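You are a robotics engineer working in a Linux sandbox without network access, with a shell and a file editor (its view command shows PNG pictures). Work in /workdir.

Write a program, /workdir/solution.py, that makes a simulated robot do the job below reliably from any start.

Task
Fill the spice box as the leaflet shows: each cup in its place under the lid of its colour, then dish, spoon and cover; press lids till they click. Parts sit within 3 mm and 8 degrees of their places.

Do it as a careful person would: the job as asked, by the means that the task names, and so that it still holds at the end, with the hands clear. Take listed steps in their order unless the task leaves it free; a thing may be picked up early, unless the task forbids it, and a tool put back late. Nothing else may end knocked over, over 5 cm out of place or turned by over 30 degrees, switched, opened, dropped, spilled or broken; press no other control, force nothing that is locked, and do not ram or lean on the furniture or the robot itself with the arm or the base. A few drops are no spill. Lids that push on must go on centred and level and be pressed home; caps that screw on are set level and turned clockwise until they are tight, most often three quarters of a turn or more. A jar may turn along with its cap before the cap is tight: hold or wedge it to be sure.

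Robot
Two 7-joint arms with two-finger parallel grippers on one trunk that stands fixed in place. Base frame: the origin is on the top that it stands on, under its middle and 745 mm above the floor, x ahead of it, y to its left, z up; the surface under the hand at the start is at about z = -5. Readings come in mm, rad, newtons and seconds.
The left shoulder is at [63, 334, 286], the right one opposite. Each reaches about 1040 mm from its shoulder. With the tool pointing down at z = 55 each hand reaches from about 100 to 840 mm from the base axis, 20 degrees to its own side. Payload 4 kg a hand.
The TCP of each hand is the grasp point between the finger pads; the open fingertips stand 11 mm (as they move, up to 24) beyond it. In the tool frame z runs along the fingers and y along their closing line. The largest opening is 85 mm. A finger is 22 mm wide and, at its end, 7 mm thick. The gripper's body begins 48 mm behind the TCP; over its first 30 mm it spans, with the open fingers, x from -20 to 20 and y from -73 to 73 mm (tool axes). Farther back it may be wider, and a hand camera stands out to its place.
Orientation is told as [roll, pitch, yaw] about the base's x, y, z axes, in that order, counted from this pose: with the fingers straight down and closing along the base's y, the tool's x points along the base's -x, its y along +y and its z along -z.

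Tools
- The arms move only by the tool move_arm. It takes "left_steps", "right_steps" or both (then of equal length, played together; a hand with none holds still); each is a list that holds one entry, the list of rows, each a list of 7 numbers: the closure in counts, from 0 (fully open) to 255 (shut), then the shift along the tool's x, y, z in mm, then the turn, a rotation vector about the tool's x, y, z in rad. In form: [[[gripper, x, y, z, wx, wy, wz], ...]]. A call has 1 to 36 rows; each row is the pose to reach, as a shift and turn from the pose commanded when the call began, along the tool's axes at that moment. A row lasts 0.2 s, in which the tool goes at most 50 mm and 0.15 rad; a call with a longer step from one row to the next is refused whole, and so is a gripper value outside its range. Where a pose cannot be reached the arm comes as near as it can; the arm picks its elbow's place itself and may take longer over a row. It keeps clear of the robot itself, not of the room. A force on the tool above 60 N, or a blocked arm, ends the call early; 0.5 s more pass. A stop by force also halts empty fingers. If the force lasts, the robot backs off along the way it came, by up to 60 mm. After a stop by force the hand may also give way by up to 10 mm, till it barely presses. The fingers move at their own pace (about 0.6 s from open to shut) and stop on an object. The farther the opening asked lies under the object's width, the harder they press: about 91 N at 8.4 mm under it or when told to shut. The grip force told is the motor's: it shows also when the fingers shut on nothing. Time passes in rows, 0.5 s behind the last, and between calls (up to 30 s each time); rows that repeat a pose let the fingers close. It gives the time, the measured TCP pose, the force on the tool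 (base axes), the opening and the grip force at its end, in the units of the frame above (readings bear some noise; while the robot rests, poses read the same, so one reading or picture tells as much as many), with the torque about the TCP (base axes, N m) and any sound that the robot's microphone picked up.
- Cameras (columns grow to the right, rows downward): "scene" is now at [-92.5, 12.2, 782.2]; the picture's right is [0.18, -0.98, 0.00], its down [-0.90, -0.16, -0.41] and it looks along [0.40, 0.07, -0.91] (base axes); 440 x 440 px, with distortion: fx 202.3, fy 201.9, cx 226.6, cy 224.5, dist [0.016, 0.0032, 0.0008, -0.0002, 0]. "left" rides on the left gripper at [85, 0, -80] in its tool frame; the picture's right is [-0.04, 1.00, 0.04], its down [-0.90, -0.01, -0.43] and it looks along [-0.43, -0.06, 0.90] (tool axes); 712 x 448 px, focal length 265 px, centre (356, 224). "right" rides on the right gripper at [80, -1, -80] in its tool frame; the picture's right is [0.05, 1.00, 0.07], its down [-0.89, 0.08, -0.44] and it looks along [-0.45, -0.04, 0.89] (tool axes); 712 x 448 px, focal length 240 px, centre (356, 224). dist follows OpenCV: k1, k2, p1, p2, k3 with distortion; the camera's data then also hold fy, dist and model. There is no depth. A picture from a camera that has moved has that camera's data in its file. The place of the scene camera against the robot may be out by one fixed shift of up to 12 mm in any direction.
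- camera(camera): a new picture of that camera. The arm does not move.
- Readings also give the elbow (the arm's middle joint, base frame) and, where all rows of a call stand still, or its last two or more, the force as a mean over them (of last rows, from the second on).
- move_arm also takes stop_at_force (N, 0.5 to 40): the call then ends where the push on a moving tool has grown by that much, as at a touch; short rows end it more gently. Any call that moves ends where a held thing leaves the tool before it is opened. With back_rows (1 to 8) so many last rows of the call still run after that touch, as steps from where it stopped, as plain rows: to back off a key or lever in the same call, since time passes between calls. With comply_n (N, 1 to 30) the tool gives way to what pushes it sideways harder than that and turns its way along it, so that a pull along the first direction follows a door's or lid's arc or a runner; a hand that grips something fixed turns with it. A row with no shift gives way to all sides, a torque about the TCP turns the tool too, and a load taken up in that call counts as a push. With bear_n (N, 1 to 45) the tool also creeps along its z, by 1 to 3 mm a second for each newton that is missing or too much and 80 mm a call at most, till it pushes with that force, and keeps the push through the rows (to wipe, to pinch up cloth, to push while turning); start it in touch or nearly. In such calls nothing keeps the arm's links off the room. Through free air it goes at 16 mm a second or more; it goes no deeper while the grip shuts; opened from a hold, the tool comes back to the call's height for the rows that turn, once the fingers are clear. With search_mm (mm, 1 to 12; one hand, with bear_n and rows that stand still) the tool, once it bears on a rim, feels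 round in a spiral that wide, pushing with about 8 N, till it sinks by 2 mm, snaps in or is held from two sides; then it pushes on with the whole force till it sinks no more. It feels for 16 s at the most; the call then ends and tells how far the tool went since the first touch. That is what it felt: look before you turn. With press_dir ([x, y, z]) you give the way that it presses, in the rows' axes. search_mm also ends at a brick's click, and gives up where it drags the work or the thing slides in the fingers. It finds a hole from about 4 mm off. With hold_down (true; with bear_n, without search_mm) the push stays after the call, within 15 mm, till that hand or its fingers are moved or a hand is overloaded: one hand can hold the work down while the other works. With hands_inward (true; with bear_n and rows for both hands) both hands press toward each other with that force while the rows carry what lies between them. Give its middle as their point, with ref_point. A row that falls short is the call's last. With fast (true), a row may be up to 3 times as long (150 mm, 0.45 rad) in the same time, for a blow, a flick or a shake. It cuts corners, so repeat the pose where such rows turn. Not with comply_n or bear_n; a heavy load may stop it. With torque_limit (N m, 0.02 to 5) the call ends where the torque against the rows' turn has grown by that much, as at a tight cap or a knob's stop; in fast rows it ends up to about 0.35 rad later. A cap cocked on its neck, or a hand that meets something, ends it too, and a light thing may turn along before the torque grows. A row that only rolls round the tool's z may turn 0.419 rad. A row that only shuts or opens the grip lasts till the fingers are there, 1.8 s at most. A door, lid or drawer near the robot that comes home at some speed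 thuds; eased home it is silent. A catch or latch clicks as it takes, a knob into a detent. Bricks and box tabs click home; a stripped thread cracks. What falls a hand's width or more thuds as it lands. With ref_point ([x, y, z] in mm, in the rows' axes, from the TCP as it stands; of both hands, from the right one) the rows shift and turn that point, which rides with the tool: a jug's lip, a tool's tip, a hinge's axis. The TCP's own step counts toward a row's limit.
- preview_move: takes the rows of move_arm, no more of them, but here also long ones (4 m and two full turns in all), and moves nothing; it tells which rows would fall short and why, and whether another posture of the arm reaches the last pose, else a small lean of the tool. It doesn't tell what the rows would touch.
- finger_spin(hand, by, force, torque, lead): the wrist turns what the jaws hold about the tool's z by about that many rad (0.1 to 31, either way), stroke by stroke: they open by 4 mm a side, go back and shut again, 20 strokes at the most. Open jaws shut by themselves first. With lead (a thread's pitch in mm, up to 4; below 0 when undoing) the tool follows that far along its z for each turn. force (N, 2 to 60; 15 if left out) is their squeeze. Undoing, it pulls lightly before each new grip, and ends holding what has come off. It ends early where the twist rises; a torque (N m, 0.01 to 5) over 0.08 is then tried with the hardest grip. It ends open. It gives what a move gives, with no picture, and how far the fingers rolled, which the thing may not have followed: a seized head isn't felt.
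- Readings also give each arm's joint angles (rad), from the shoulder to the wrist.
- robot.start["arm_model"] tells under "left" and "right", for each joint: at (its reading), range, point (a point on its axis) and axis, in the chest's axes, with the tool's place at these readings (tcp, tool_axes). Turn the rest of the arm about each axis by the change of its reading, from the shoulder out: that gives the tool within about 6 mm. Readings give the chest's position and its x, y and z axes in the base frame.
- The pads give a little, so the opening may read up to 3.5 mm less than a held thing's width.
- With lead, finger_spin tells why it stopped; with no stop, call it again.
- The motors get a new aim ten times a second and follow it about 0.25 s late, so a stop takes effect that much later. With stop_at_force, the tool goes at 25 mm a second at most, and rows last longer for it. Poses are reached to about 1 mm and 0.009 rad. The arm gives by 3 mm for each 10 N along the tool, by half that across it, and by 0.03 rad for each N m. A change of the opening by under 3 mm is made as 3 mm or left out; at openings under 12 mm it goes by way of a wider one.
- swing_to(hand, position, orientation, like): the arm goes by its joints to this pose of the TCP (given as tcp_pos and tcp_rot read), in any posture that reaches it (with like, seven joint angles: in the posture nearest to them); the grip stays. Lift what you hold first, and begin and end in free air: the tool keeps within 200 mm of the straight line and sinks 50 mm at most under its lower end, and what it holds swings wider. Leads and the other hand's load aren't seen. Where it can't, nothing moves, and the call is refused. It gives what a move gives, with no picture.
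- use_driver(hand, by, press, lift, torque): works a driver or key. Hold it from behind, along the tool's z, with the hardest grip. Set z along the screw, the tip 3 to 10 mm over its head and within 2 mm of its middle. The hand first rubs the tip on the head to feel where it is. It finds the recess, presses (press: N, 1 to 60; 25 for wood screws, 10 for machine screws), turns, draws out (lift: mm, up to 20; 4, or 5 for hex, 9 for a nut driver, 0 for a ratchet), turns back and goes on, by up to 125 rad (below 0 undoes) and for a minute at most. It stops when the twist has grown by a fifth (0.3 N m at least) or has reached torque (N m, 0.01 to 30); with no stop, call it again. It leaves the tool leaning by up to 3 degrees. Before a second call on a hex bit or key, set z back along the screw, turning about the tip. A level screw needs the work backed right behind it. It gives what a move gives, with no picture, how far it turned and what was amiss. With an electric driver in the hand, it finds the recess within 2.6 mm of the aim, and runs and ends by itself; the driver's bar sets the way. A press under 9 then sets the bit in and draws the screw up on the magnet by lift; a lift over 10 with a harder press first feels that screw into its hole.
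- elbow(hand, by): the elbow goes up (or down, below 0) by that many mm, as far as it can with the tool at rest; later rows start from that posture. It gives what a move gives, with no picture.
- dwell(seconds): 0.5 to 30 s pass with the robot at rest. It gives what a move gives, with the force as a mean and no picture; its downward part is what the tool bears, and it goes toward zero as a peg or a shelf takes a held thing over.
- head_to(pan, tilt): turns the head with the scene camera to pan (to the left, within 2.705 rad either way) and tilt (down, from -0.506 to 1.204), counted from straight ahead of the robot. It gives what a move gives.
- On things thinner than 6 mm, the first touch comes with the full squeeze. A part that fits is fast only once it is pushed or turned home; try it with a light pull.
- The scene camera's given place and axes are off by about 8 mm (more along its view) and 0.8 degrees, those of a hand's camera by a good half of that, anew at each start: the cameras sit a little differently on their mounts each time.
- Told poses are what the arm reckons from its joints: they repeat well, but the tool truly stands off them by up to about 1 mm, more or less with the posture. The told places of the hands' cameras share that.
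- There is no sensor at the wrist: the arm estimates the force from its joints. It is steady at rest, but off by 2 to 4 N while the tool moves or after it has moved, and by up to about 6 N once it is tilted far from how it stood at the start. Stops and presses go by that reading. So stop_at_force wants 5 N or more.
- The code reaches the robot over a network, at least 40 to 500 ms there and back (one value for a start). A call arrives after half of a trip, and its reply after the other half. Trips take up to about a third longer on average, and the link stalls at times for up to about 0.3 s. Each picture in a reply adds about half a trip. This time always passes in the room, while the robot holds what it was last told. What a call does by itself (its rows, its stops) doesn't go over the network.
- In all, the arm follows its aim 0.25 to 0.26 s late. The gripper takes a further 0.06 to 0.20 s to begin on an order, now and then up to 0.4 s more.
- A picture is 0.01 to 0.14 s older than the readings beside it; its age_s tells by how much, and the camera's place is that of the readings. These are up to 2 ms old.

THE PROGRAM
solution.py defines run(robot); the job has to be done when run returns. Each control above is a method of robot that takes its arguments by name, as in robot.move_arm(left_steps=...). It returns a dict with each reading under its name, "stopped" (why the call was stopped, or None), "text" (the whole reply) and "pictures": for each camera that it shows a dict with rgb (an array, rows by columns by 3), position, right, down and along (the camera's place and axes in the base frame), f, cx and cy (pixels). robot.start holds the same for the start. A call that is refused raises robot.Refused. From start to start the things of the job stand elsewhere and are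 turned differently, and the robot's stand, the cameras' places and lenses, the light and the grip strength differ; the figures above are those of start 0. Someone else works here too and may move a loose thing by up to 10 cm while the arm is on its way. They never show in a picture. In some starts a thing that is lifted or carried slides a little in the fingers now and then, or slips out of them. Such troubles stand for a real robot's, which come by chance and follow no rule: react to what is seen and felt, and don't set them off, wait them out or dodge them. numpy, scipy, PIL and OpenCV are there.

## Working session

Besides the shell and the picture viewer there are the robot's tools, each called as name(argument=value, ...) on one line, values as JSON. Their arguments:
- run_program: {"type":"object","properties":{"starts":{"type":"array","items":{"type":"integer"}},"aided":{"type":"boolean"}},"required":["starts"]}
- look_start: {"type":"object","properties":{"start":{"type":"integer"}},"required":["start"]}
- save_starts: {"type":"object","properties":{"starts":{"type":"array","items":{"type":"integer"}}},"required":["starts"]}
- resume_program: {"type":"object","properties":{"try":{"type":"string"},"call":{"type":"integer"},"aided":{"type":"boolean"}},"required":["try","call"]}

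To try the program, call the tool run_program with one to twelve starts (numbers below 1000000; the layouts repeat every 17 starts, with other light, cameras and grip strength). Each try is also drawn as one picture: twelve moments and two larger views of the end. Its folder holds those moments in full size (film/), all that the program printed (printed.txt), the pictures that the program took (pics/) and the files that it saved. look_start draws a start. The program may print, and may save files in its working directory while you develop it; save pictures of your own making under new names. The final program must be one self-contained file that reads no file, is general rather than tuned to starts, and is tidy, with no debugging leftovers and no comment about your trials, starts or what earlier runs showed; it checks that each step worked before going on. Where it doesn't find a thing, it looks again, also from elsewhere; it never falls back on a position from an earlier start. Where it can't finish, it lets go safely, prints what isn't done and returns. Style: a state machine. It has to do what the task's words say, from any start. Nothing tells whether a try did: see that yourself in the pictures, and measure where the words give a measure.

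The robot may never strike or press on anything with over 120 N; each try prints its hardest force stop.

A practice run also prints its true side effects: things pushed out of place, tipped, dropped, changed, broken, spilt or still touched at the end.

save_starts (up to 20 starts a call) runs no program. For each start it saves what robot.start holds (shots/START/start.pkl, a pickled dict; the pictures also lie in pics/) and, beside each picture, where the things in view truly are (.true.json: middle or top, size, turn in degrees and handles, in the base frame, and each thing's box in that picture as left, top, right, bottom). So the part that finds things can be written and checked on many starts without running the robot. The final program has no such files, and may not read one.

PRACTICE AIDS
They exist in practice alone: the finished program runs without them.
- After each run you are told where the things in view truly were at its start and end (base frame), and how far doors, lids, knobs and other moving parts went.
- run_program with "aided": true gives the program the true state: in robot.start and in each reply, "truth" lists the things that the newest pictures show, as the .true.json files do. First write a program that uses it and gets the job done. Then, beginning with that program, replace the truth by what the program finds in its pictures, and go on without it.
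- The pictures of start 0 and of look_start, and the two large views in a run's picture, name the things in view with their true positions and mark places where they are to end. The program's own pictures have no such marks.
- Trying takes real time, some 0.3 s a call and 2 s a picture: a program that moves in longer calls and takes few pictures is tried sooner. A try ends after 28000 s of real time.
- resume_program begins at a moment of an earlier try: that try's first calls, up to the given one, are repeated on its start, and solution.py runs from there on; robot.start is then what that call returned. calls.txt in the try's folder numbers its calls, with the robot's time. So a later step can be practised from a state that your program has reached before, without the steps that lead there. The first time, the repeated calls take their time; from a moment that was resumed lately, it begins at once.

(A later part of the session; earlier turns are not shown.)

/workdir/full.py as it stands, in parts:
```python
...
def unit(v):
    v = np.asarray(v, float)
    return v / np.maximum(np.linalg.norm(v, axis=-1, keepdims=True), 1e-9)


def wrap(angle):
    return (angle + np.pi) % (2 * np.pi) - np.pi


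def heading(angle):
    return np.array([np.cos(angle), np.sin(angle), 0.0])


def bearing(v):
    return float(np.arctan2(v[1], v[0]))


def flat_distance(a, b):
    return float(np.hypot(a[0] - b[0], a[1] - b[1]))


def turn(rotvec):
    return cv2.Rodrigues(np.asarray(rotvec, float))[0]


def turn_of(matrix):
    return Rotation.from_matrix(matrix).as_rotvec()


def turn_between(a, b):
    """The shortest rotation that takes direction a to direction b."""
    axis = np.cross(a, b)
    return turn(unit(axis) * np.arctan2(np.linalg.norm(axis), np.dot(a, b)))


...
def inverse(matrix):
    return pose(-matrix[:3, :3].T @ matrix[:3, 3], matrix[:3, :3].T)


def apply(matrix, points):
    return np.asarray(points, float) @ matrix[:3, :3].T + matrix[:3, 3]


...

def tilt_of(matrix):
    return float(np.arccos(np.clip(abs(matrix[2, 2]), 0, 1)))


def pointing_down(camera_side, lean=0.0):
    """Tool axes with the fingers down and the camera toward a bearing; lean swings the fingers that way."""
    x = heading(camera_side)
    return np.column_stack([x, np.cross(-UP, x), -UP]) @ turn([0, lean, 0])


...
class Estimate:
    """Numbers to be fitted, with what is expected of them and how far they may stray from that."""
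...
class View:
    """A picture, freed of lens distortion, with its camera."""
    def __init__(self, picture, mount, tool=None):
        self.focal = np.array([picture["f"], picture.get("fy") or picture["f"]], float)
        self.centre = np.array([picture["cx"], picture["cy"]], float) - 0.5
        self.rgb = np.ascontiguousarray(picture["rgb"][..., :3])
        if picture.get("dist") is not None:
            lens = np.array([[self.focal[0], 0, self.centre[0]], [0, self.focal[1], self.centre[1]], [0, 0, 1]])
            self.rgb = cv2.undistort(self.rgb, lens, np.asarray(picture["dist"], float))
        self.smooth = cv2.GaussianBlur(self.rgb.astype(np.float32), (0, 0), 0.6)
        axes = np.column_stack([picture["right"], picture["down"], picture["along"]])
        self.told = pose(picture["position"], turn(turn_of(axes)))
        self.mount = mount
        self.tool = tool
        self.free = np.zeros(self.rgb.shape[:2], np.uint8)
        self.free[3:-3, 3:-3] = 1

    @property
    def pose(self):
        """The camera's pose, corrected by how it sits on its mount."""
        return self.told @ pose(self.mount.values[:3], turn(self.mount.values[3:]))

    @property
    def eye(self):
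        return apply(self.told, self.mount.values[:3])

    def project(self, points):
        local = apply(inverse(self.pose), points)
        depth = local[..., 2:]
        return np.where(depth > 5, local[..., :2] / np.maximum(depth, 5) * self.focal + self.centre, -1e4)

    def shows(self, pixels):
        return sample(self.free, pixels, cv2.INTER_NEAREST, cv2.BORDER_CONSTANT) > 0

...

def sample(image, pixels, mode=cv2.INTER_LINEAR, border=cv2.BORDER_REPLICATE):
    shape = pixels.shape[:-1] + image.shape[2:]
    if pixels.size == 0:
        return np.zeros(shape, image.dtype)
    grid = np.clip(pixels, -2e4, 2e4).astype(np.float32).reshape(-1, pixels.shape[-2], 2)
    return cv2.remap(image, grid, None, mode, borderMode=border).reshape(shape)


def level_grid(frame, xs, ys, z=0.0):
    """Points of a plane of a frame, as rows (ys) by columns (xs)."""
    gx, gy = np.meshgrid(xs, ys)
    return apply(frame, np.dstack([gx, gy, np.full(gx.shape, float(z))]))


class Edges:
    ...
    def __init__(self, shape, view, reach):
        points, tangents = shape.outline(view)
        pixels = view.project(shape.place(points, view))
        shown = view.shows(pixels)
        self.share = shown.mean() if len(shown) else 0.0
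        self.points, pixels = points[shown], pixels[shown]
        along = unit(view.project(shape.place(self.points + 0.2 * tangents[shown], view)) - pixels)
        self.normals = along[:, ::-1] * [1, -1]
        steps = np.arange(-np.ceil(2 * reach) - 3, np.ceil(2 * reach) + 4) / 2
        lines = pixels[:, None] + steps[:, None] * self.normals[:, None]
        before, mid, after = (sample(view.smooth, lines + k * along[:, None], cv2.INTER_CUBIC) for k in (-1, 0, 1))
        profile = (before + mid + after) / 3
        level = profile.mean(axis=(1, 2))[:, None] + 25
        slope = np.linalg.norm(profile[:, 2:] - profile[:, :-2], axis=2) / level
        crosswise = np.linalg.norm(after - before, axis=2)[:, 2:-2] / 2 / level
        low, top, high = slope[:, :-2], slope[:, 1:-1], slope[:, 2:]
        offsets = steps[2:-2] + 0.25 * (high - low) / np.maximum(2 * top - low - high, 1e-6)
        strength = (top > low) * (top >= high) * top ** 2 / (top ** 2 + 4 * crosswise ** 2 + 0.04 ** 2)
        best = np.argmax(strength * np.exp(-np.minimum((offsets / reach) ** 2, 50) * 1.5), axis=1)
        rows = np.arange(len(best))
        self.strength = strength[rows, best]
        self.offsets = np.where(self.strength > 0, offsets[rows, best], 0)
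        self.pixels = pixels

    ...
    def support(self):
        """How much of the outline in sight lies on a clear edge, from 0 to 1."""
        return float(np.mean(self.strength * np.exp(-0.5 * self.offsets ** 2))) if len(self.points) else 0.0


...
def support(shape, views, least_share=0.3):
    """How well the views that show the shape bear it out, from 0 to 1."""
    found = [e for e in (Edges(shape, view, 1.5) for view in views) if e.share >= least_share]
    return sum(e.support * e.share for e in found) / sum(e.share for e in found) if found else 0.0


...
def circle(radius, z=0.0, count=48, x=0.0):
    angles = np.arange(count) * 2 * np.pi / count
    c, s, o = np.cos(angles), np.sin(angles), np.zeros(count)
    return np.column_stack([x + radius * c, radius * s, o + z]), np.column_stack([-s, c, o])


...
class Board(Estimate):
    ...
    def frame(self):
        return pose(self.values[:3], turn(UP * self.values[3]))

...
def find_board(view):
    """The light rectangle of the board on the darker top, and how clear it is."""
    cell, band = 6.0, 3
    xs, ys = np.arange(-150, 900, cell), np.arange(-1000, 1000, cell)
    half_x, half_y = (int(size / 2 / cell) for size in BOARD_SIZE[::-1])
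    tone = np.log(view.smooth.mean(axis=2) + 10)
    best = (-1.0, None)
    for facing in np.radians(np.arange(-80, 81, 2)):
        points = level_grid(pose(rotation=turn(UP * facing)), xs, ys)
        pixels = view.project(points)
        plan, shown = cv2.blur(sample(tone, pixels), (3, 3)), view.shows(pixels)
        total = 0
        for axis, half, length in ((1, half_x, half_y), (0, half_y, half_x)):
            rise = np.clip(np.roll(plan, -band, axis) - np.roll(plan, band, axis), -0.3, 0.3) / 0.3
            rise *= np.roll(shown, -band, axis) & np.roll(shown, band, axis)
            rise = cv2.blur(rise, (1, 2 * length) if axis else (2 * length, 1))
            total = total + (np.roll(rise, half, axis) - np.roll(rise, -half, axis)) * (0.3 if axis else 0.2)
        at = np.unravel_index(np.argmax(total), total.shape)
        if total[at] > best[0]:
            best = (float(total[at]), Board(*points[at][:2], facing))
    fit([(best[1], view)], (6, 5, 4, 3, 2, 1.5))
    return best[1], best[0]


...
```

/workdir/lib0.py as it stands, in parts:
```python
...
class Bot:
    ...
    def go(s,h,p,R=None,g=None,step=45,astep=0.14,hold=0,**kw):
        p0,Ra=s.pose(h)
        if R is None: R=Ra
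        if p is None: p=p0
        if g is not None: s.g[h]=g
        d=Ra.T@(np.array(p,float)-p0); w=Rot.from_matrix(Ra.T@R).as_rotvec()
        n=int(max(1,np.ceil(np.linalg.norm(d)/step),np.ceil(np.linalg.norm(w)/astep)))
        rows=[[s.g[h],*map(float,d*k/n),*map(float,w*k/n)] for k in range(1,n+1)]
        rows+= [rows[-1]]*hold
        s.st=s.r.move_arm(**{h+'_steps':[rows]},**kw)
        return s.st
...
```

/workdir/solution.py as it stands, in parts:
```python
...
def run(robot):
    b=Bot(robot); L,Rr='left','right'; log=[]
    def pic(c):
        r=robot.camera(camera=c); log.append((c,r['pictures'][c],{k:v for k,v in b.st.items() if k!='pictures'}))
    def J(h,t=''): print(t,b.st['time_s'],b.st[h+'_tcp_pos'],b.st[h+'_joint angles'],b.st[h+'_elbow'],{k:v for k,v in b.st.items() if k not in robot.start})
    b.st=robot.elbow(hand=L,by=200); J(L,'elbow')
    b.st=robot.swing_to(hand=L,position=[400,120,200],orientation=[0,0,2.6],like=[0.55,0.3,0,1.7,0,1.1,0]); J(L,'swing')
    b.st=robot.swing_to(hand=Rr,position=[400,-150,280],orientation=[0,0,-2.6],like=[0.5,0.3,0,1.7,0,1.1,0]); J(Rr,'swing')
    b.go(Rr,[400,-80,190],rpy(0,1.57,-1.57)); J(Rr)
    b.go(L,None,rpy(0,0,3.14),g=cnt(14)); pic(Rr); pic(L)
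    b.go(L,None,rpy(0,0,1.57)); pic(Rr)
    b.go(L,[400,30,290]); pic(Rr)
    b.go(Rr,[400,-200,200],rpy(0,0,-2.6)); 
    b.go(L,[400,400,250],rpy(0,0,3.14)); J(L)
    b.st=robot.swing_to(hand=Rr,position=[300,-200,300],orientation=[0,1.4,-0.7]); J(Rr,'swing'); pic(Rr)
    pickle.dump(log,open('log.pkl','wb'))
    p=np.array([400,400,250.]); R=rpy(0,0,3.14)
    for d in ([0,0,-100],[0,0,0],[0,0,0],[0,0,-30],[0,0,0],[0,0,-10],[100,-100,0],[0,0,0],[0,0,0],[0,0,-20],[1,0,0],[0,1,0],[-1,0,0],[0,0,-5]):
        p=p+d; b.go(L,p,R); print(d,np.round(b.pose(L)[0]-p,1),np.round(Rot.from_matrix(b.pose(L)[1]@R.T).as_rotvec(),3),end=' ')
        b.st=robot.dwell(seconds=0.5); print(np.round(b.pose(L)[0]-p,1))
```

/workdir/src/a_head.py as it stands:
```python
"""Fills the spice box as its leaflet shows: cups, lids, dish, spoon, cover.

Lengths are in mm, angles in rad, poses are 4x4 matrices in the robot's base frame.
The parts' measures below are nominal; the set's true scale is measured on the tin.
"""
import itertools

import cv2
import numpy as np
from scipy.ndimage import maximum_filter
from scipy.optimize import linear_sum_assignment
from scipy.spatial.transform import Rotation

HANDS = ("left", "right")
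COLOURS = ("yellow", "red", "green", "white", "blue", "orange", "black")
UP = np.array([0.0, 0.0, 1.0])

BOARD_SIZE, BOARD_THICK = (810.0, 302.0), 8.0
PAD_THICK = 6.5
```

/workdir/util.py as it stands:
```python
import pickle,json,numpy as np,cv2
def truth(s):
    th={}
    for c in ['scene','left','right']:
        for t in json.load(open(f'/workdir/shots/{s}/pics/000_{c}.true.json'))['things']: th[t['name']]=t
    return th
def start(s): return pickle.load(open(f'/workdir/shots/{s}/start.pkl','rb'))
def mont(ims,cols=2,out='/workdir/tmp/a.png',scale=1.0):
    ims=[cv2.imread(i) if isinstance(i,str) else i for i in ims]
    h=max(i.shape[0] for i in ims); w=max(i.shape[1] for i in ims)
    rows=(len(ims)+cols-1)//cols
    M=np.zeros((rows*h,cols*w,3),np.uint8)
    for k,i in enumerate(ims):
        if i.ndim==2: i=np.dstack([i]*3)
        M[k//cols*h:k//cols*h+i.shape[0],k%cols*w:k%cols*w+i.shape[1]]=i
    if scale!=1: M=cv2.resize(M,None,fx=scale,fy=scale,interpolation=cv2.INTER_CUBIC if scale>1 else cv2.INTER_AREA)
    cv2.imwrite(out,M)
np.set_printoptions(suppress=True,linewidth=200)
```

View /workdir/tmp/a.png

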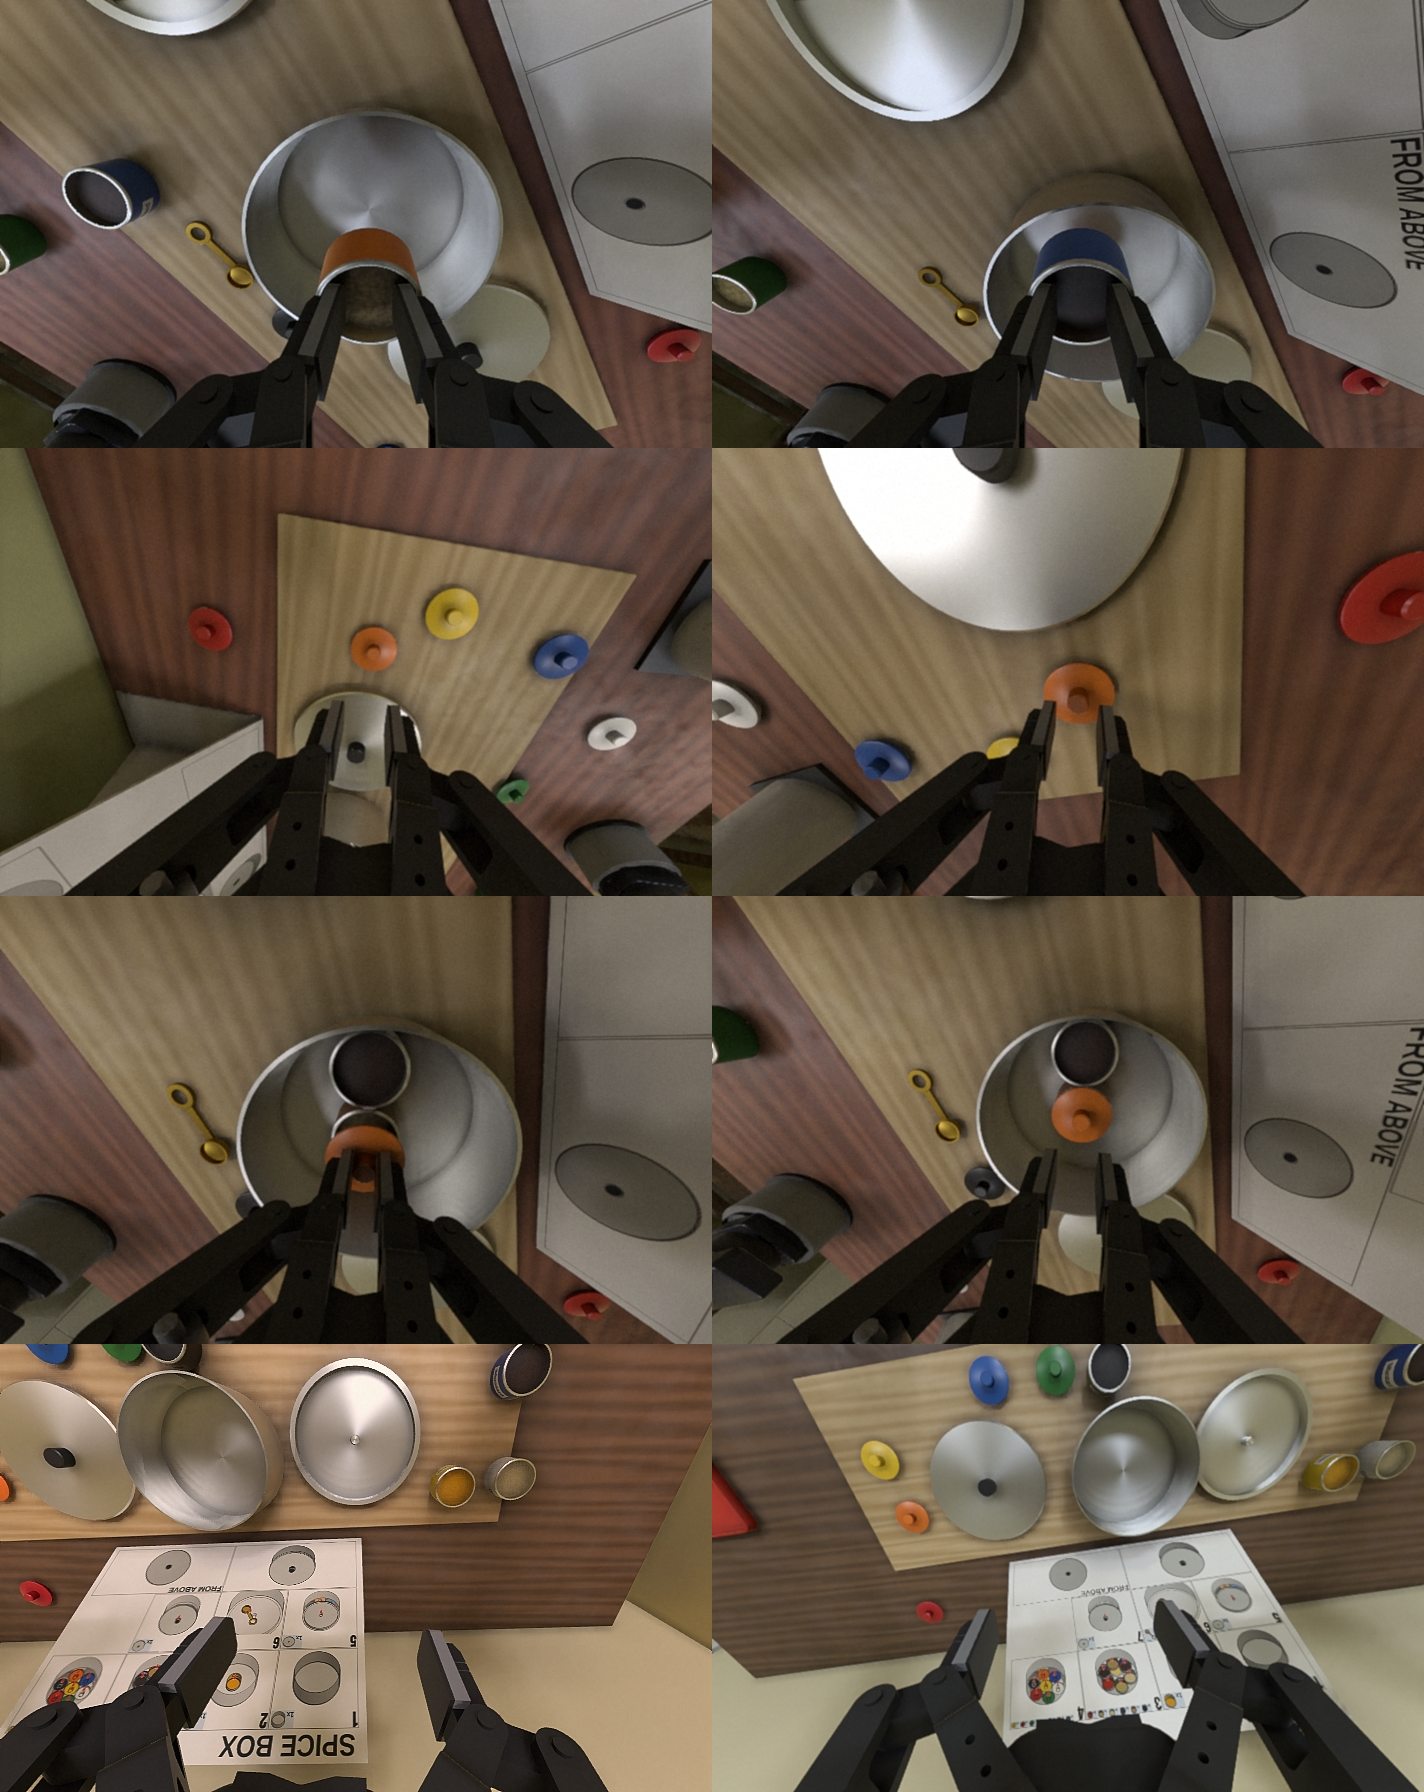

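```bash
cd /workdir && cat > t4.py <<'E'
from util import *
from full import *
for s in list(range(0,37)):
    d=start(s); th=truth(s)
    v=View(d['pictures']['scene'],Estimate(np.zeros(6),np.ones(6)))
    b,q=find_board(v)
    t=th['spice tin']; sp=th.get('brass spice spoon')
    awk=[]
    for n,p in th.items():
        c=np.array(p['centre']); dl=flat_distance(c,(60,330)); dr=flat_distance(c,(60,-330))
        if not (250<dl<720 or 250<dr<720): awk.append((n.split()[-1],int(c[0]),int(c[1]),int(dl),int(dr),p['tilt']))
    print(s,'rel yaw',round(np.degrees(wrap(np.radians(t['yaw'])-b.values[3]))),'tin d',int(flat_distance(t['centre'],(60,330))),int(flat_distance(t['centre'],(60,-330))),'maxtilt',max(p['tilt'] for p in th.values()),awk if s<17 else '')
E
python t4.py
```

```text
0 rel yaw -86 tin d 457 487 maxtilt 21 [('cup', 253, 405, 207, 759, 0)]
1 rel yaw 99 tin d 371 545 maxtilt 21 [('cup', 123, 443, 129, 775, 0)]
2 rel yaw -85 tin d 448 431 maxtilt 0 []
3 rel yaw -79 tin d 679 354 maxtilt 20 [('lid', 270, -401, 760, 221, 0)]
4 rel yaw -89 tin d 516 396 maxtilt 17 [('lid', 217, -465, 810, 207, 0)]
5 rel yaw -97 tin d 499 434 maxtilt 0 [('lid', 183, -398, 738, 140, 0)]
6 rel yaw -85 tin d 579 349 maxtilt 18 [('lid', 182, -457, 796, 176, 0)]
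7 rel yaw 80 tin d 512 407 maxtilt 16 [('lid', 229, -421, 769, 191, 0)]
8 rel yaw -103 tin d 423 549 maxtilt 15 [('cup', 232, 441, 204, 789, 0)]
9 rel yaw -101 tin d 495 426 maxtilt 13 [('lid', 150, -400, 735, 114, 0)]
10 rel yaw -103 tin d 472 458 maxtilt 20 []
11 rel yaw -71 tin d 421 523 maxtilt 17 []
12 rel yaw -98 tin d 505 406 maxtilt 19 [('lid', 198, -399, 741, 154, 0)]
13 rel yaw -92 tin d 502 436 maxtilt 20 [('cup', 202, 382, 151, 726, 0), ('lid', 226, -378, 727, 172, 20)]
14 rel yaw -97 tin d 690 308 maxtilt 13 [('lid', 208, -496, 839, 222, 0)]
15 rel yaw -83 tin d 633 359 maxtilt 14 [('lid', 264, -370, 729, 207, 0), ('lid', 186, -410, 750, 149, 13)]
16 rel yaw -2 tin d 416 681 maxtilt 11 [('cup', 802, 421, 747, 1055, 11)]
17 rel yaw -86 tin d 457 487 maxtilt 21 
18 rel yaw 100 tin d 371 545 maxtilt 21 
19 rel yaw -84 tin d 448 431 maxtilt 0 
20 rel yaw -73 tin d 679 354 maxtilt 20 
21 rel yaw -89 tin d 516 396 maxtilt 18 
22 rel yaw -96 tin d 499 434 maxtilt 0 
23 rel yaw -86 tin d 579 349 maxtilt 18 
24 rel yaw 79 tin d 512 407 maxtilt 16 
25 rel yaw -102 tin d 423 549 maxtilt 15 
26 rel yaw -101 tin d 495 426 maxtilt 14 
27 rel yaw -104 tin d 472 458 maxtilt 20 
28 rel yaw -71 tin d 421 523 maxtilt 17 
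29 rel yaw -98 tin d 505 406 maxtilt 19 
30 rel yaw -92 tin d 502 436 maxtilt 20 
31 rel yaw -96 tin d 690 308 maxtilt 13 
32 rel yaw -152 tin d 633 359 maxtilt 14 
33 rel yaw -2 tin d 416 681 maxtilt 10 
34 rel yaw -86 tin d 457 487 maxtilt 21 
35 rel yaw 99 tin d 371 545 maxtilt 21 
36 rel yaw -85 tin d 448 431 maxtilt 0 
```

```bash
cd /workdir && python - <<'E'
import re
s=open('src/c_vision.py').read()
old=s[s.index("        self.free = np.zeros"):s.index("    @property\n    def pose")]
s=s.replace(old,"""        self.sight = np.zeros(self.rgb.shape[:2], np.float32)
        self.sight[3:-3, 3:-3] = 1e4

""")
old=s[s.index("    def shows(self"):s.index("def sample(")]
s=s.replace(old,'''    def sees(self, points):
        """The pixels of these points, and which of the points are in sight."""
        pixels = self.project(points)
        sight = sample(self.sight, pixels, cv2.INTER_NEAREST, cv2.BORDER_CONSTANT)
        return pixels, sight > np.linalg.norm(points - self.eye, axis=-1)

    def colours(self, points):
        """The colours of those points that are in sight."""
        pixels, shown = self.sees(points)
        return sample(self.smooth, pixels)[shown]

    def hide_solid(self, points):
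        """Ends the sight where the convex body spanned by these points stands before the lens."""
        pixels = self.project(points)
        pixels = pixels[np.abs(pixels).max(axis=1) < 5e3]
        if len(pixels) >= 3:
            hull = cv2.convexHull(np.round(pixels).astype(np.int32))
            cv2.fillConvexPoly(self.sight, hull, 0)
            cv2.polylines(self.sight, [hull], True, 0, 7)

    def hide_rods(self, rods):
        """Ends the sight at these rods."""
        rows, columns = self.sight.shape
        grid = np.dstack(np.meshgrid(np.arange(1.5, columns, 4), np.arange(1.5, rows, 4)))
        rays = unit(np.dstack([(grid - self.centre) / self.focal, np.ones(grid.shape[:2])])) @ self.pose[:3, :3].T
        sight = np.full(rays.shape[:2], 1e4, np.float32)
        for rod in rods:
            for centre in rod.beads()[:, :3] - self.eye:
                along = rays @ centre
                hit = (along > 0) & (centre @ centre - along ** 2 < rod.radius ** 2)
                sight[hit] = np.minimum(sight[hit], along[hit])
        np.minimum(self.sight, cv2.resize(sight, (columns, rows), interpolation=cv2.INTER_NEAREST), out=self.sight)


''')
s=s.replace("""        pixels = view.project(shape.place(points, view))
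        shown = view.shows(pixels)
""","""        pixels, shown = view.sees(shape.place(points, view))
""")
open('src/c_vision.py','w').write(s)
s=open('src/e_find.py').read()
s=s.replace("""        pixels = view.project(points)
        plan, shown = cv2.blur(sample(tone, pixels), (3, 3)), view.shows(pixels)
""","""        pixels, shown = view.sees(points)
        plan = cv2.blur(sample(tone, pixels), (3, 3))
""")
open('src/e_find.py','w').write(s)
E
cat > src/f_body.py <<'E'


# ---------------------------------------------------------------- solids, to keep clear of things

class Rod:
    def __init__(self, a, b, radius):
        self.a, self.b, self.radius = np.asarray(a, float), np.asarray(b, float), radius

    def distance(self, points):
        axis = self.b - self.a
        share = np.clip((points - self.a) @ axis / (axis @ axis), 0, 1)
        return np.linalg.norm(points - self.a - share[..., None] * axis, axis=-1) - self.radius

    def beads(self):
        count = int(np.linalg.norm(self.b - self.a) / self.radius * 1.5) + 2
        return beads(np.linspace(self.a, self.b, count), self.radius)


class Drum:
    """A cylinder round a frame's z between two heights; with an inner radius, a tube."""

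    def __init__(self, frame, radius, low, high, inner=None):
        self.to_local, self.radius, self.low, self.high = inverse(frame), radius, low, high
        self.inner = -radius if inner is None else inner

    def distance(self, points):
        local = apply(self.to_local, points)
        r, z = np.hypot(local[..., 0], local[..., 1]), local[..., 2]
        return np.maximum(np.maximum(r - self.radius, self.inner - r), np.maximum(z - self.high, self.low - z))


class Box:
    def __init__(self, frame, low, high):
        self.to_local, self.low, self.high = inverse(frame), np.array(low), np.array(high)

    def distance(self, points):
        local = apply(self.to_local, points)
        return np.maximum(local - self.high, self.low - local).max(axis=-1)


def beads(points, radius):
    """Balls as rows of x, y, z and radius."""
    return np.column_stack([points, np.full(len(points), float(radius))])


def carried(matrix, balls):
    return np.column_stack([apply(matrix, balls[:, :3]), balls[:, 3]])


def clearance(balls, solids):
    return min((float((solid.distance(balls[:, :3]) - balls[:, 3]).min()) for solid in solids), default=1e3)


TRUNK = [Rod((0, 0, -20), (0, 0, 15), 55), Rod((0, 0, 0), (0, 0, 110), 32), Rod((-55, 0, 108), (50, 0, 108), 34),
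         Rod((0, 0, 130), (-85, 0, 450), 28), Rod((-85, 0, 450), (-105, 0, 720), 30)]


def tip_reach(opening):
    """How far the fingertips stand beyond the TCP."""
    return float(np.sqrt(57.5 ** 2 - (opening / 2 - 5.7) ** 2) - 33.6)


def skin(faces, spacing):
    """Points on the sides of the solid that lies between two like end faces."""
    points = []
    for face in np.linspace(*faces, int(np.linalg.norm(faces[1][0] - faces[0][0]) / spacing) + 2):
        for a, b in zip(face, np.roll(face, 1, axis=0)):
            points.append(np.linspace(a, b, int(np.linalg.norm(b - a) / spacing) + 1, endpoint=False))
    return np.concatenate(points)


def prism(outline_yz, half_x, spacing=14):
    return skin(np.array([[(x, y, z) for y, z in outline_yz] for x in (-half_x, half_x)], float), spacing)


def block(xs, half_y, zs):
    outline = [(-half_y, zs[0]), (half_y, zs[0]), (half_y, zs[1]), (-half_y, zs[1])]
    return prism(outline, (xs[1] - xs[0]) / 2, 25) + [np.mean(xs), 0, 0]


def hand_pieces(opening, lens):
    """The hand in the tool's frame as convex pieces, each with the margin that it is to keep."""
    y, z = opening / 2, tip_reach(opening)
    finger = [
        (prism([(y, z), (y + PAD_THICK, z), (y + PAD_THICK, z - 38), (y, z - 38)], 11, 6), 0.5),
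        (prism([(y + 4, z - 6), (y + 12, z - 6), (y + 12, z - 38), (y + 4, z - 38)], 7.5, 9), 0.5),
        (prism([(y + 1, z - 37), (y + 13, z - 37), (y + 26, z - 42), (y + 32, z - 52), (y + 1, z - 52)], 13.5), 1),
        (prism([(y + 19, z - 52), (y + 30, z - 47), (62 + y / 8, -66 - y / 2), (58 + y / 8, -74 - y / 2), (30, -88)],
               14, 20), 3),
        (prism([(y + 1, z - 56), (y + 13, z - 56), (20, -80), (7, -80)], 19, 25), 3),
    ]
    body = [prism([(-14, -50), (14, -50), (40, -80), (40, -98), (-40, -98), (-40, -80)], 18, 25),
            skin(np.array([circle(38, z, 12)[0] for z in (-92, -200)]), 25), block((-22, 16), 18, (-34, 2)) + lens,
            block((38, 86), 48, (-175, -130)), block((-54, -30), 22, (-118, -80))]
    return finger + [(points * [1, -1, 1], margin) for points, margin in finger] + [(points, 8) for points in body]
E
cat > src/g_arm.py <<'E'


# ---------------------------------------------------------------- the robot

class Setback(Exception):
    """A step did not work; the job can go on from a fresh look."""


def paced(pose_at, step):
    """Poses along a way (pose_at takes 0 to 1), one a row, with a gentle start and end."""
    probes = [pose_at(t) for t in np.linspace(0, 1, 9)]
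    count = max(1, int(np.ceil(8 * max(
        max(np.linalg.norm(b[:3, 3] - a[:3, 3]) / step, angle_between(a, b) / ROW_TURN)
        for a, b in zip(probes, probes[1:])))))
    return [pose_at(t) for t in np.append((np.arange(count) + 0.5) / count, 1.0)]


def straight(a, b, step=ROW_STEP):
    rotvec = turn_of(a[:3, :3].T @ b[:3, :3])
    return paced(lambda t: pose(a[:3, 3] + t * (b[:3, 3] - a[:3, 3]), a[:3, :3] @ turn(t * rotvec)), step)


class Arm:
    """One arm: where it can go, what it reads, and its plain moves."""

    def __init__(self, rig, side):
        self.rig, self.side = rig, side
        model = rig.readings["arm_model"][side]
        joints = np.array(model["point"] + [model["tcp"]]) + rig.readings["chest position"]
        self.shoulder = np.append(joints[0, :2], joints[1, 2])
        self.upper, self.fore, self.hand = np.linalg.norm(np.diff(joints[1::2], axis=0), axis=1)
        self.base = [Rod(self.shoulder * [1, 1, 0], self.shoulder, 50), Rod(self.shoulder - UP * 20, self.shoulder, 68)]
        self.aim = self.pose
        self.opening = FULL_OPENING
        self.mount = Estimate(np.zeros(6), [4, 4, 5, 0.008, 0.008, 0.008])
        self.told_camera = inverse(self.pose) @ View(rig.readings["pictures"][side], self.mount).told
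        self.home = self.pose
        self.load = np.zeros((0, 4))

    def read(self, name):
        return self.rig.readings[f"{self.side}_{name}"]

    @property
    def pose(self):
        return pose(self.read("tcp_pos"), Rotation.from_euler("xyz", self.read("tcp_rot")).as_matrix() @ TOOL_AT_ZERO)

    @property
    def camera(self):
        """The camera's pose in the tool's frame."""
        return self.told_camera @ pose(self.mount.values[:3], turn(self.mount.values[3:]))

    def wrist(self, tool):
        return tool[:3, 3] - self.hand * tool[:3, 2]

    def elbow(self, tool):
        span = self.wrist(tool) - self.shoulder
        length, way = np.linalg.norm(span), unit(span)
        along = (self.upper ** 2 - self.fore ** 2 + length ** 2) / (2 * length)
        return self.shoulder + along * way + np.sqrt(max(self.upper ** 2 - along ** 2, 0)) * unit(UP - way * way[2])

    def ease(self, tool):
        """How far a pose lies inside the arm's limits, in about mm; below 0 it is out of reach."""
        wrist = self.wrist(tool)
        length = np.linalg.norm(wrist - self.shoulder)
        bend = np.arccos(np.clip(unit(wrist - self.elbow(tool)) @ tool[:3, 2], -1, 1))
        azimuth, radius, *_, roll = self.to_polar(tool)
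        return min(length - 256, self.upper + self.fore - 10 - length, radius - 170,
                   200 * (1.93 - bend), 200 * (2.8 - abs(roll)), 200 * (2.8 - abs(azimuth)))

    def to_polar(self, tool):
        """A pose as the arm sees it: the wrist's bearing and distance, the height, two leans and the roll."""
        span = self.wrist(tool) - self.shoulder
        local = turn(-UP * bearing(span)) @ tool[:3, :3]
        lean = turn_between(-UP, local[:, 2])
        return np.array([bearing(span), np.hypot(*span[:2]), tool[2, 3], *turn_of(lean)[:2],
                         bearing(lean.T @ local[:, 0])])

    def from_polar(self, polar):
        azimuth, radius, height, lean_x, lean_y, roll = polar
        axes = turn(UP * azimuth) @ turn([lean_x, lean_y, 0]) @ pointing_down(roll)
        place = self.shoulder + radius * heading(azimuth) + self.hand * axes[:, 2]
        return pose([place[0], place[1], height], axes)

    def links(self, tool, elbow):
        wrist = self.wrist(tool)
        return [Rod(self.shoulder, elbow, 58), Rod(elbow, wrist, 54), Rod(wrist, apply(tool, [0, 0, -140]), 48)]

    def rods(self, tool=None):
        """The whole arm as rods: as it stands, or as it would at a pose."""
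        tool, elbow = (self.pose, self.read("elbow")) if tool is None else (tool, self.elbow(tool))
        hand = [((0, 42, -90), (0, 42, 0), 32), ((0, -42, -90), (0, -42, 0), 32), ((62, 0, -150), (75, 0, -105), 45)]
        return self.base + self.links(tool, elbow) + [Rod(apply(tool, a), apply(tool, b), r) for a, b, r in hand]

    def hand_beads(self, opening):
        return np.concatenate([beads(*piece) for piece in hand_pieces(opening, self.camera[:3, 3])])

    def rows(self, path):
        closure = int(round(255 * (1 - np.clip(self.opening / FULL_OPENING, 0, 1))))
        steps = [inverse(self.aim) @ tool for tool in path]
        return [[closure, *step[:3, 3].tolist(), *turn_of(step[:3, :3]).tolist()] for step in steps]

    def can_follow(self, path):
        """Whether the robot itself finds the way within its reach."""
        picked = [path[i] for i in np.unique(np.linspace(0, len(path) - 1, MOST_ROWS).round().astype(int))]
        try:
            reply = self.rig.robot.preview_move(**{f"{self.side}_steps": [self.rows(picked)]})
        except self.rig.robot.Refused:
            return False
        return not any("fall short" in key for key in reply)

    def follow(self, path, **options):
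        """Moves through the poses, one a row, and tells whether the hand got to the end."""
        while path:
            rows = list(itertools.takewhile(lambda row: np.linalg.norm(row[4:]) < 2.6, self.rows(path[:MOST_ROWS])))
            reply = self.rig.call("move_arm", **{f"{self.side}_steps": [rows]}, **options)
            self.aim, path = path[len(rows) - 1], path[len(rows):]
            if reply["stopped"] or any("out of reach" in key for key in reply):
                self.trim()
                return False
        return True

    def go(self, goal, step=ROW_STEP, **options):
        return self.follow(straight(self.aim, goal, step), **options)

    def trim(self):
        """Takes the measured pose for the commanded one, so that the next move makes up the difference."""
        measured = self.pose
        self.aim = measured if angle_between(measured, self.aim) > 0.015 else pose(measured[:3, 3], self.aim[:3, :3])

    def set_opening(self, opening):
        self.opening = opening
        self.follow([self.aim] * 2)
        return self.read("width")

    def straighten(self, goal):
        """Swings to a pose in free air, with the elbow upright and the wrist unwound."""
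        azimuth = self.to_polar(goal)[0]
        model = self.rig.robot.start["arm_model"][self.side]
        like = [azimuth * float(np.sign(model["axis"][0][2])), 0.1, 0.0, 1.7, 0.0, 1.3, 0.0]
        angles = Rotation.from_matrix(goal[:3, :3] @ TOOL_AT_ZERO).as_euler("xyz")
        self.rig.call("swing_to", hand=self.side, position=goal[:3, 3].tolist(), orientation=angles.tolist(), like=like)
        self.aim = self.pose

    def look(self, picture=None):
        view = View(picture or self.rig.picture(self.side), self.mount, self.pose)
        for points, _ in hand_pieces(self.read("width"), self.camera[:3, 3])[:-3]:
            view.hide_solid(apply(view.tool, points))
        view.hide_rods(TRUNK + self.rods()[:3] + self.rig.other(self).rods())
        return view


class Rig:
    """The robot with its newest readings."""

    def __init__(self, robot):
        self.robot, self.readings = robot, robot.start
        self.arms = [Arm(self, side) for side in HANDS]
        self.head_mount = Estimate(np.zeros(6), [10, 10, 15, 0.015, 0.015, 0.015])
        self.sounds = ""

    def call(self, control, **arguments):
        self.readings = getattr(self.robot, control)(**arguments)
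        self.sounds += str(self.readings.get("heard") or "")
        return self.readings

    def other(self, arm):
        return self.arms[1 - self.arms.index(arm)]

    def picture(self, camera):
        return self.robot.camera(camera=camera)["pictures"][camera]

    def look(self, picture=None):
        view = View(picture or self.picture("scene"), self.head_mount)
        view.hide_rods(TRUNK[:-1] + self.arms[0].rods() + self.arms[1].rods())
        return view
E
cat >> src/a_head.py <<'E'
FULL_OPENING = 85.0
TOOL_AT_ZERO = np.diag([-1.0, 1.0, -1.0])
MOST_ROWS, ROW_STEP, ROW_TURN = 36, 44.0, 0.125
E
python - <<'E'
s=open('/workdir/src/b_geom.py').read()
s=s.replace('''def tilt_of(''','''def angle_between(a, b):
    return float(np.arccos(np.clip((np.sum(a[:3, :3] * b[:3, :3]) - 1) / 2, -1, 1)))


def tilt_of(''')
open('/workdir/src/b_geom.py','w').write(s)
E
cat > t1.py <<'E'
from util import *
from full import *
import time,types
ims=[];P=[]
for s in range(37):
    d=start(s); rig=Rig(types.SimpleNamespace(start=d))
    v=rig.look(d['pictures']['scene'])
    t=time.time(); b,q=find_board(v); F=inverse(b.frame)
    tin=apply(F,truth(s)['spice tin']['centre']).round()
    if s<17 or np.abs(tin[:2]).max()>90: print(s,b.values.round(2),round(q,2),round(support(b,[v]),2),tin,[apply(F,p).round() for a in rig.arms for p in (a.shoulder,a.pose[:3,3])])
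    if np.abs(tin[:2]).max()<90: P+=[(n,apply(F,t['centre'])) for n,t in truth(s).items()]
    if s in (0,3,5,14,15,16):
        px,sh=v.sees(level_grid(b.frame,np.arange(500,-700,-4),np.arange(1200,-1300,-4)))
        im=sample(v.rgb,px)*np.where(sh,1,.5)[...,None]; ims.append(im.transpose(1,0,2)[...,::-1].astype(np.uint8))
for k in ('tin','cover','dish','spoon',' cup','lid'):
    a=np.array([p for n,p in P if n.endswith(k)]); print(k,a.min(0).round(),a.max(0).round())
mont(ims,2)
E
sh build.sh; python t1.py
```

```text
0 [357.65  39.25   3.    -0.09 305.39 836.98] 0.78 0.84 [ 42. -15.  32.] [array([-322.,  263.,  283.]), array([ 83., 363., 268.]), array([-264., -394.,  283.]), array([ 102., -136.,  313.])]
1 [394.07 145.81   3.    -0.02 313.12 830.37] 0.72 0.77 [-27. -25.  42.] [array([-338.,  177.,  283.]), array([-51., 156., 352.]), array([-324., -483.,  283.]), array([  61., -241.,  294.])]
2 [361.06 -30.28   3.    -0.08 305.67 817.07] 0.88 0.77 [-11.  18.  34.] [array([-328.,  336.,  283.]), array([ 73., 149., 305.]), array([-278., -322.,  283.]), array([ 123., -242.,  338.])]
3 [ 958.51 -780.73    3.      0.16  314.09  807.97] 0.58 0.32 [-464.  606.   39.] [array([-714., 1237.,  283.]), array([-374.,  830.,  364.]), array([-817.,  586.,  283.]), array([-439.,  265.,  280.])]
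4 [328.17 -81.18   3.     0.06 298.98 801.72] 0.71 0.8 [42. -4. 28.] [array([-245.,  426.,  283.]), array([131., 170., 307.]), array([-282., -233.,  283.]), array([ 188., -286.,  293.])]
5 [ 374.17 -122.94    3.      0.13  303.05  805.9 ] 0.79 0.72 [25. 74. 35.] [array([-254.,  489.,  283.]), array([ 97., 254., 322.]), array([-338., -165.,  283.]), array([ 59., -29., 324.])]
6 [ 336.44 -140.34    3.     -0.07  301.93  811.16] 0.62 0.68 [ 31. -19.  35.] [array([-310.,  449.,  283.]), array([111., 164., 361.]), array([-262., -209.,  283.]), array([ 220., -294.,  294.])]
7 [331.91 -95.83   3.     0.   297.47 824.36] 0.63 0.76 [44. 23. 38.] [array([-270.,  427.,  283.]), array([128.,  88., 364.]), array([-273., -233.,  283.]), array([ 143., -391.,  292.])]
8 [350.5  103.2    3.     0.12 297.34 820.49] 0.76 0.81 [ 59. -17.  35.] [array([-261.,  260.,  283.]), array([ 81.,  66., 322.]), array([-340., -396.,  283.]), array([  48., -272.,  288.])]
9 [333.84 -47.98   3.    -0.11 316.07 822.85] 0.69 0.82 [46.  5. 29.] [array([-313.,  346.,  283.]), array([ 63., 238., 325.]), array([-242., -310.,  283.]), array([ 164., -200.,  303.])]
10 [362.71  -8.49   3.     0.07 316.02 800.97] 0.73 0.75 [25. -3. 37.] [array([-277.,  360.,  283.]), array([ 83., 155., 355.]), array([-326., -298.,  283.]), array([  60., -148.,  330.])]
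11 [349.02  51.7    3.    -0.06 308.39 789.1 ] 0.7 0.7 [44. 24. 32.] [array([-305.,  261.,  283.]), array([ 70., 127., 300.]), array([-266., -398.,  283.]), array([  87., -230.,  268.])]
12 [347.12 -50.95   3.    -0.05 301.41 814.13] 0.87 0.82 [ 25. -17.  30.] [array([-306.,  366.,  283.]), array([ 69., 225., 271.]), array([-272., -294.,  283.]), array([ 154., -172.,  311.])]
13 [375.7  -24.86   3.     0.05 303.42 814.02] 0.87 0.79 [ 15. -23.  35.] [array([-299.,  369.,  283.]), array([143., 209., 275.]), array([-330., -290.,  283.]), array([  44., -149.,  329.])]
14 [ 913.34 -751.9     3.      0.13  318.63  804.07] 0.51 0.32 [-482.  530.   37.] [array([-705., 1184.,  283.]), array([-357.,  771.,  362.]), array([-791.,  529.,  283.]), array([-472.,  318.,  316.])]
15 [ 345.75 -174.77    3.      0.05  321.72  810.65] 0.62 0.71 [ 50. -34.  41.] [array([-262.,  517.,  283.]), array([120., 147., 366.]), array([-293., -142.,  283.]), array([  76., -452.,  315.])]
16 [437.6  303.54   3.    -0.72 312.58 785.4 ] 0.73 0.67 [ 74. -46.  34.] [array([-300., -231.,  283.]), array([-169.,  120.,  344.]), array([ 137., -725.,  283.]), array([ 155., -153.,  285.])]
20 [ 909.4  -801.35    3.      0.12  300.61  806.63] 0.53 0.39 [-434.  603.   39.] [array([-708., 1225.,  283.]), array([-362.,  786.,  364.]), array([-787.,  570.,  283.]), array([-439.,  351.,  331.])]
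tin [-27. -46.  28.] [74. 74. 42.]
cover [  39. -220.   16.] [  39. -220.   16.]
dish [  0. 152.   3.] [ 66. 266.  13.]
spoon [-260. -121.   -5.] [-75.  54.  10.]
 cup [-365. -161.    3.] [242. 481.  23.]
lid [-285. -473.   -3.] [282. -11.  15.]
```

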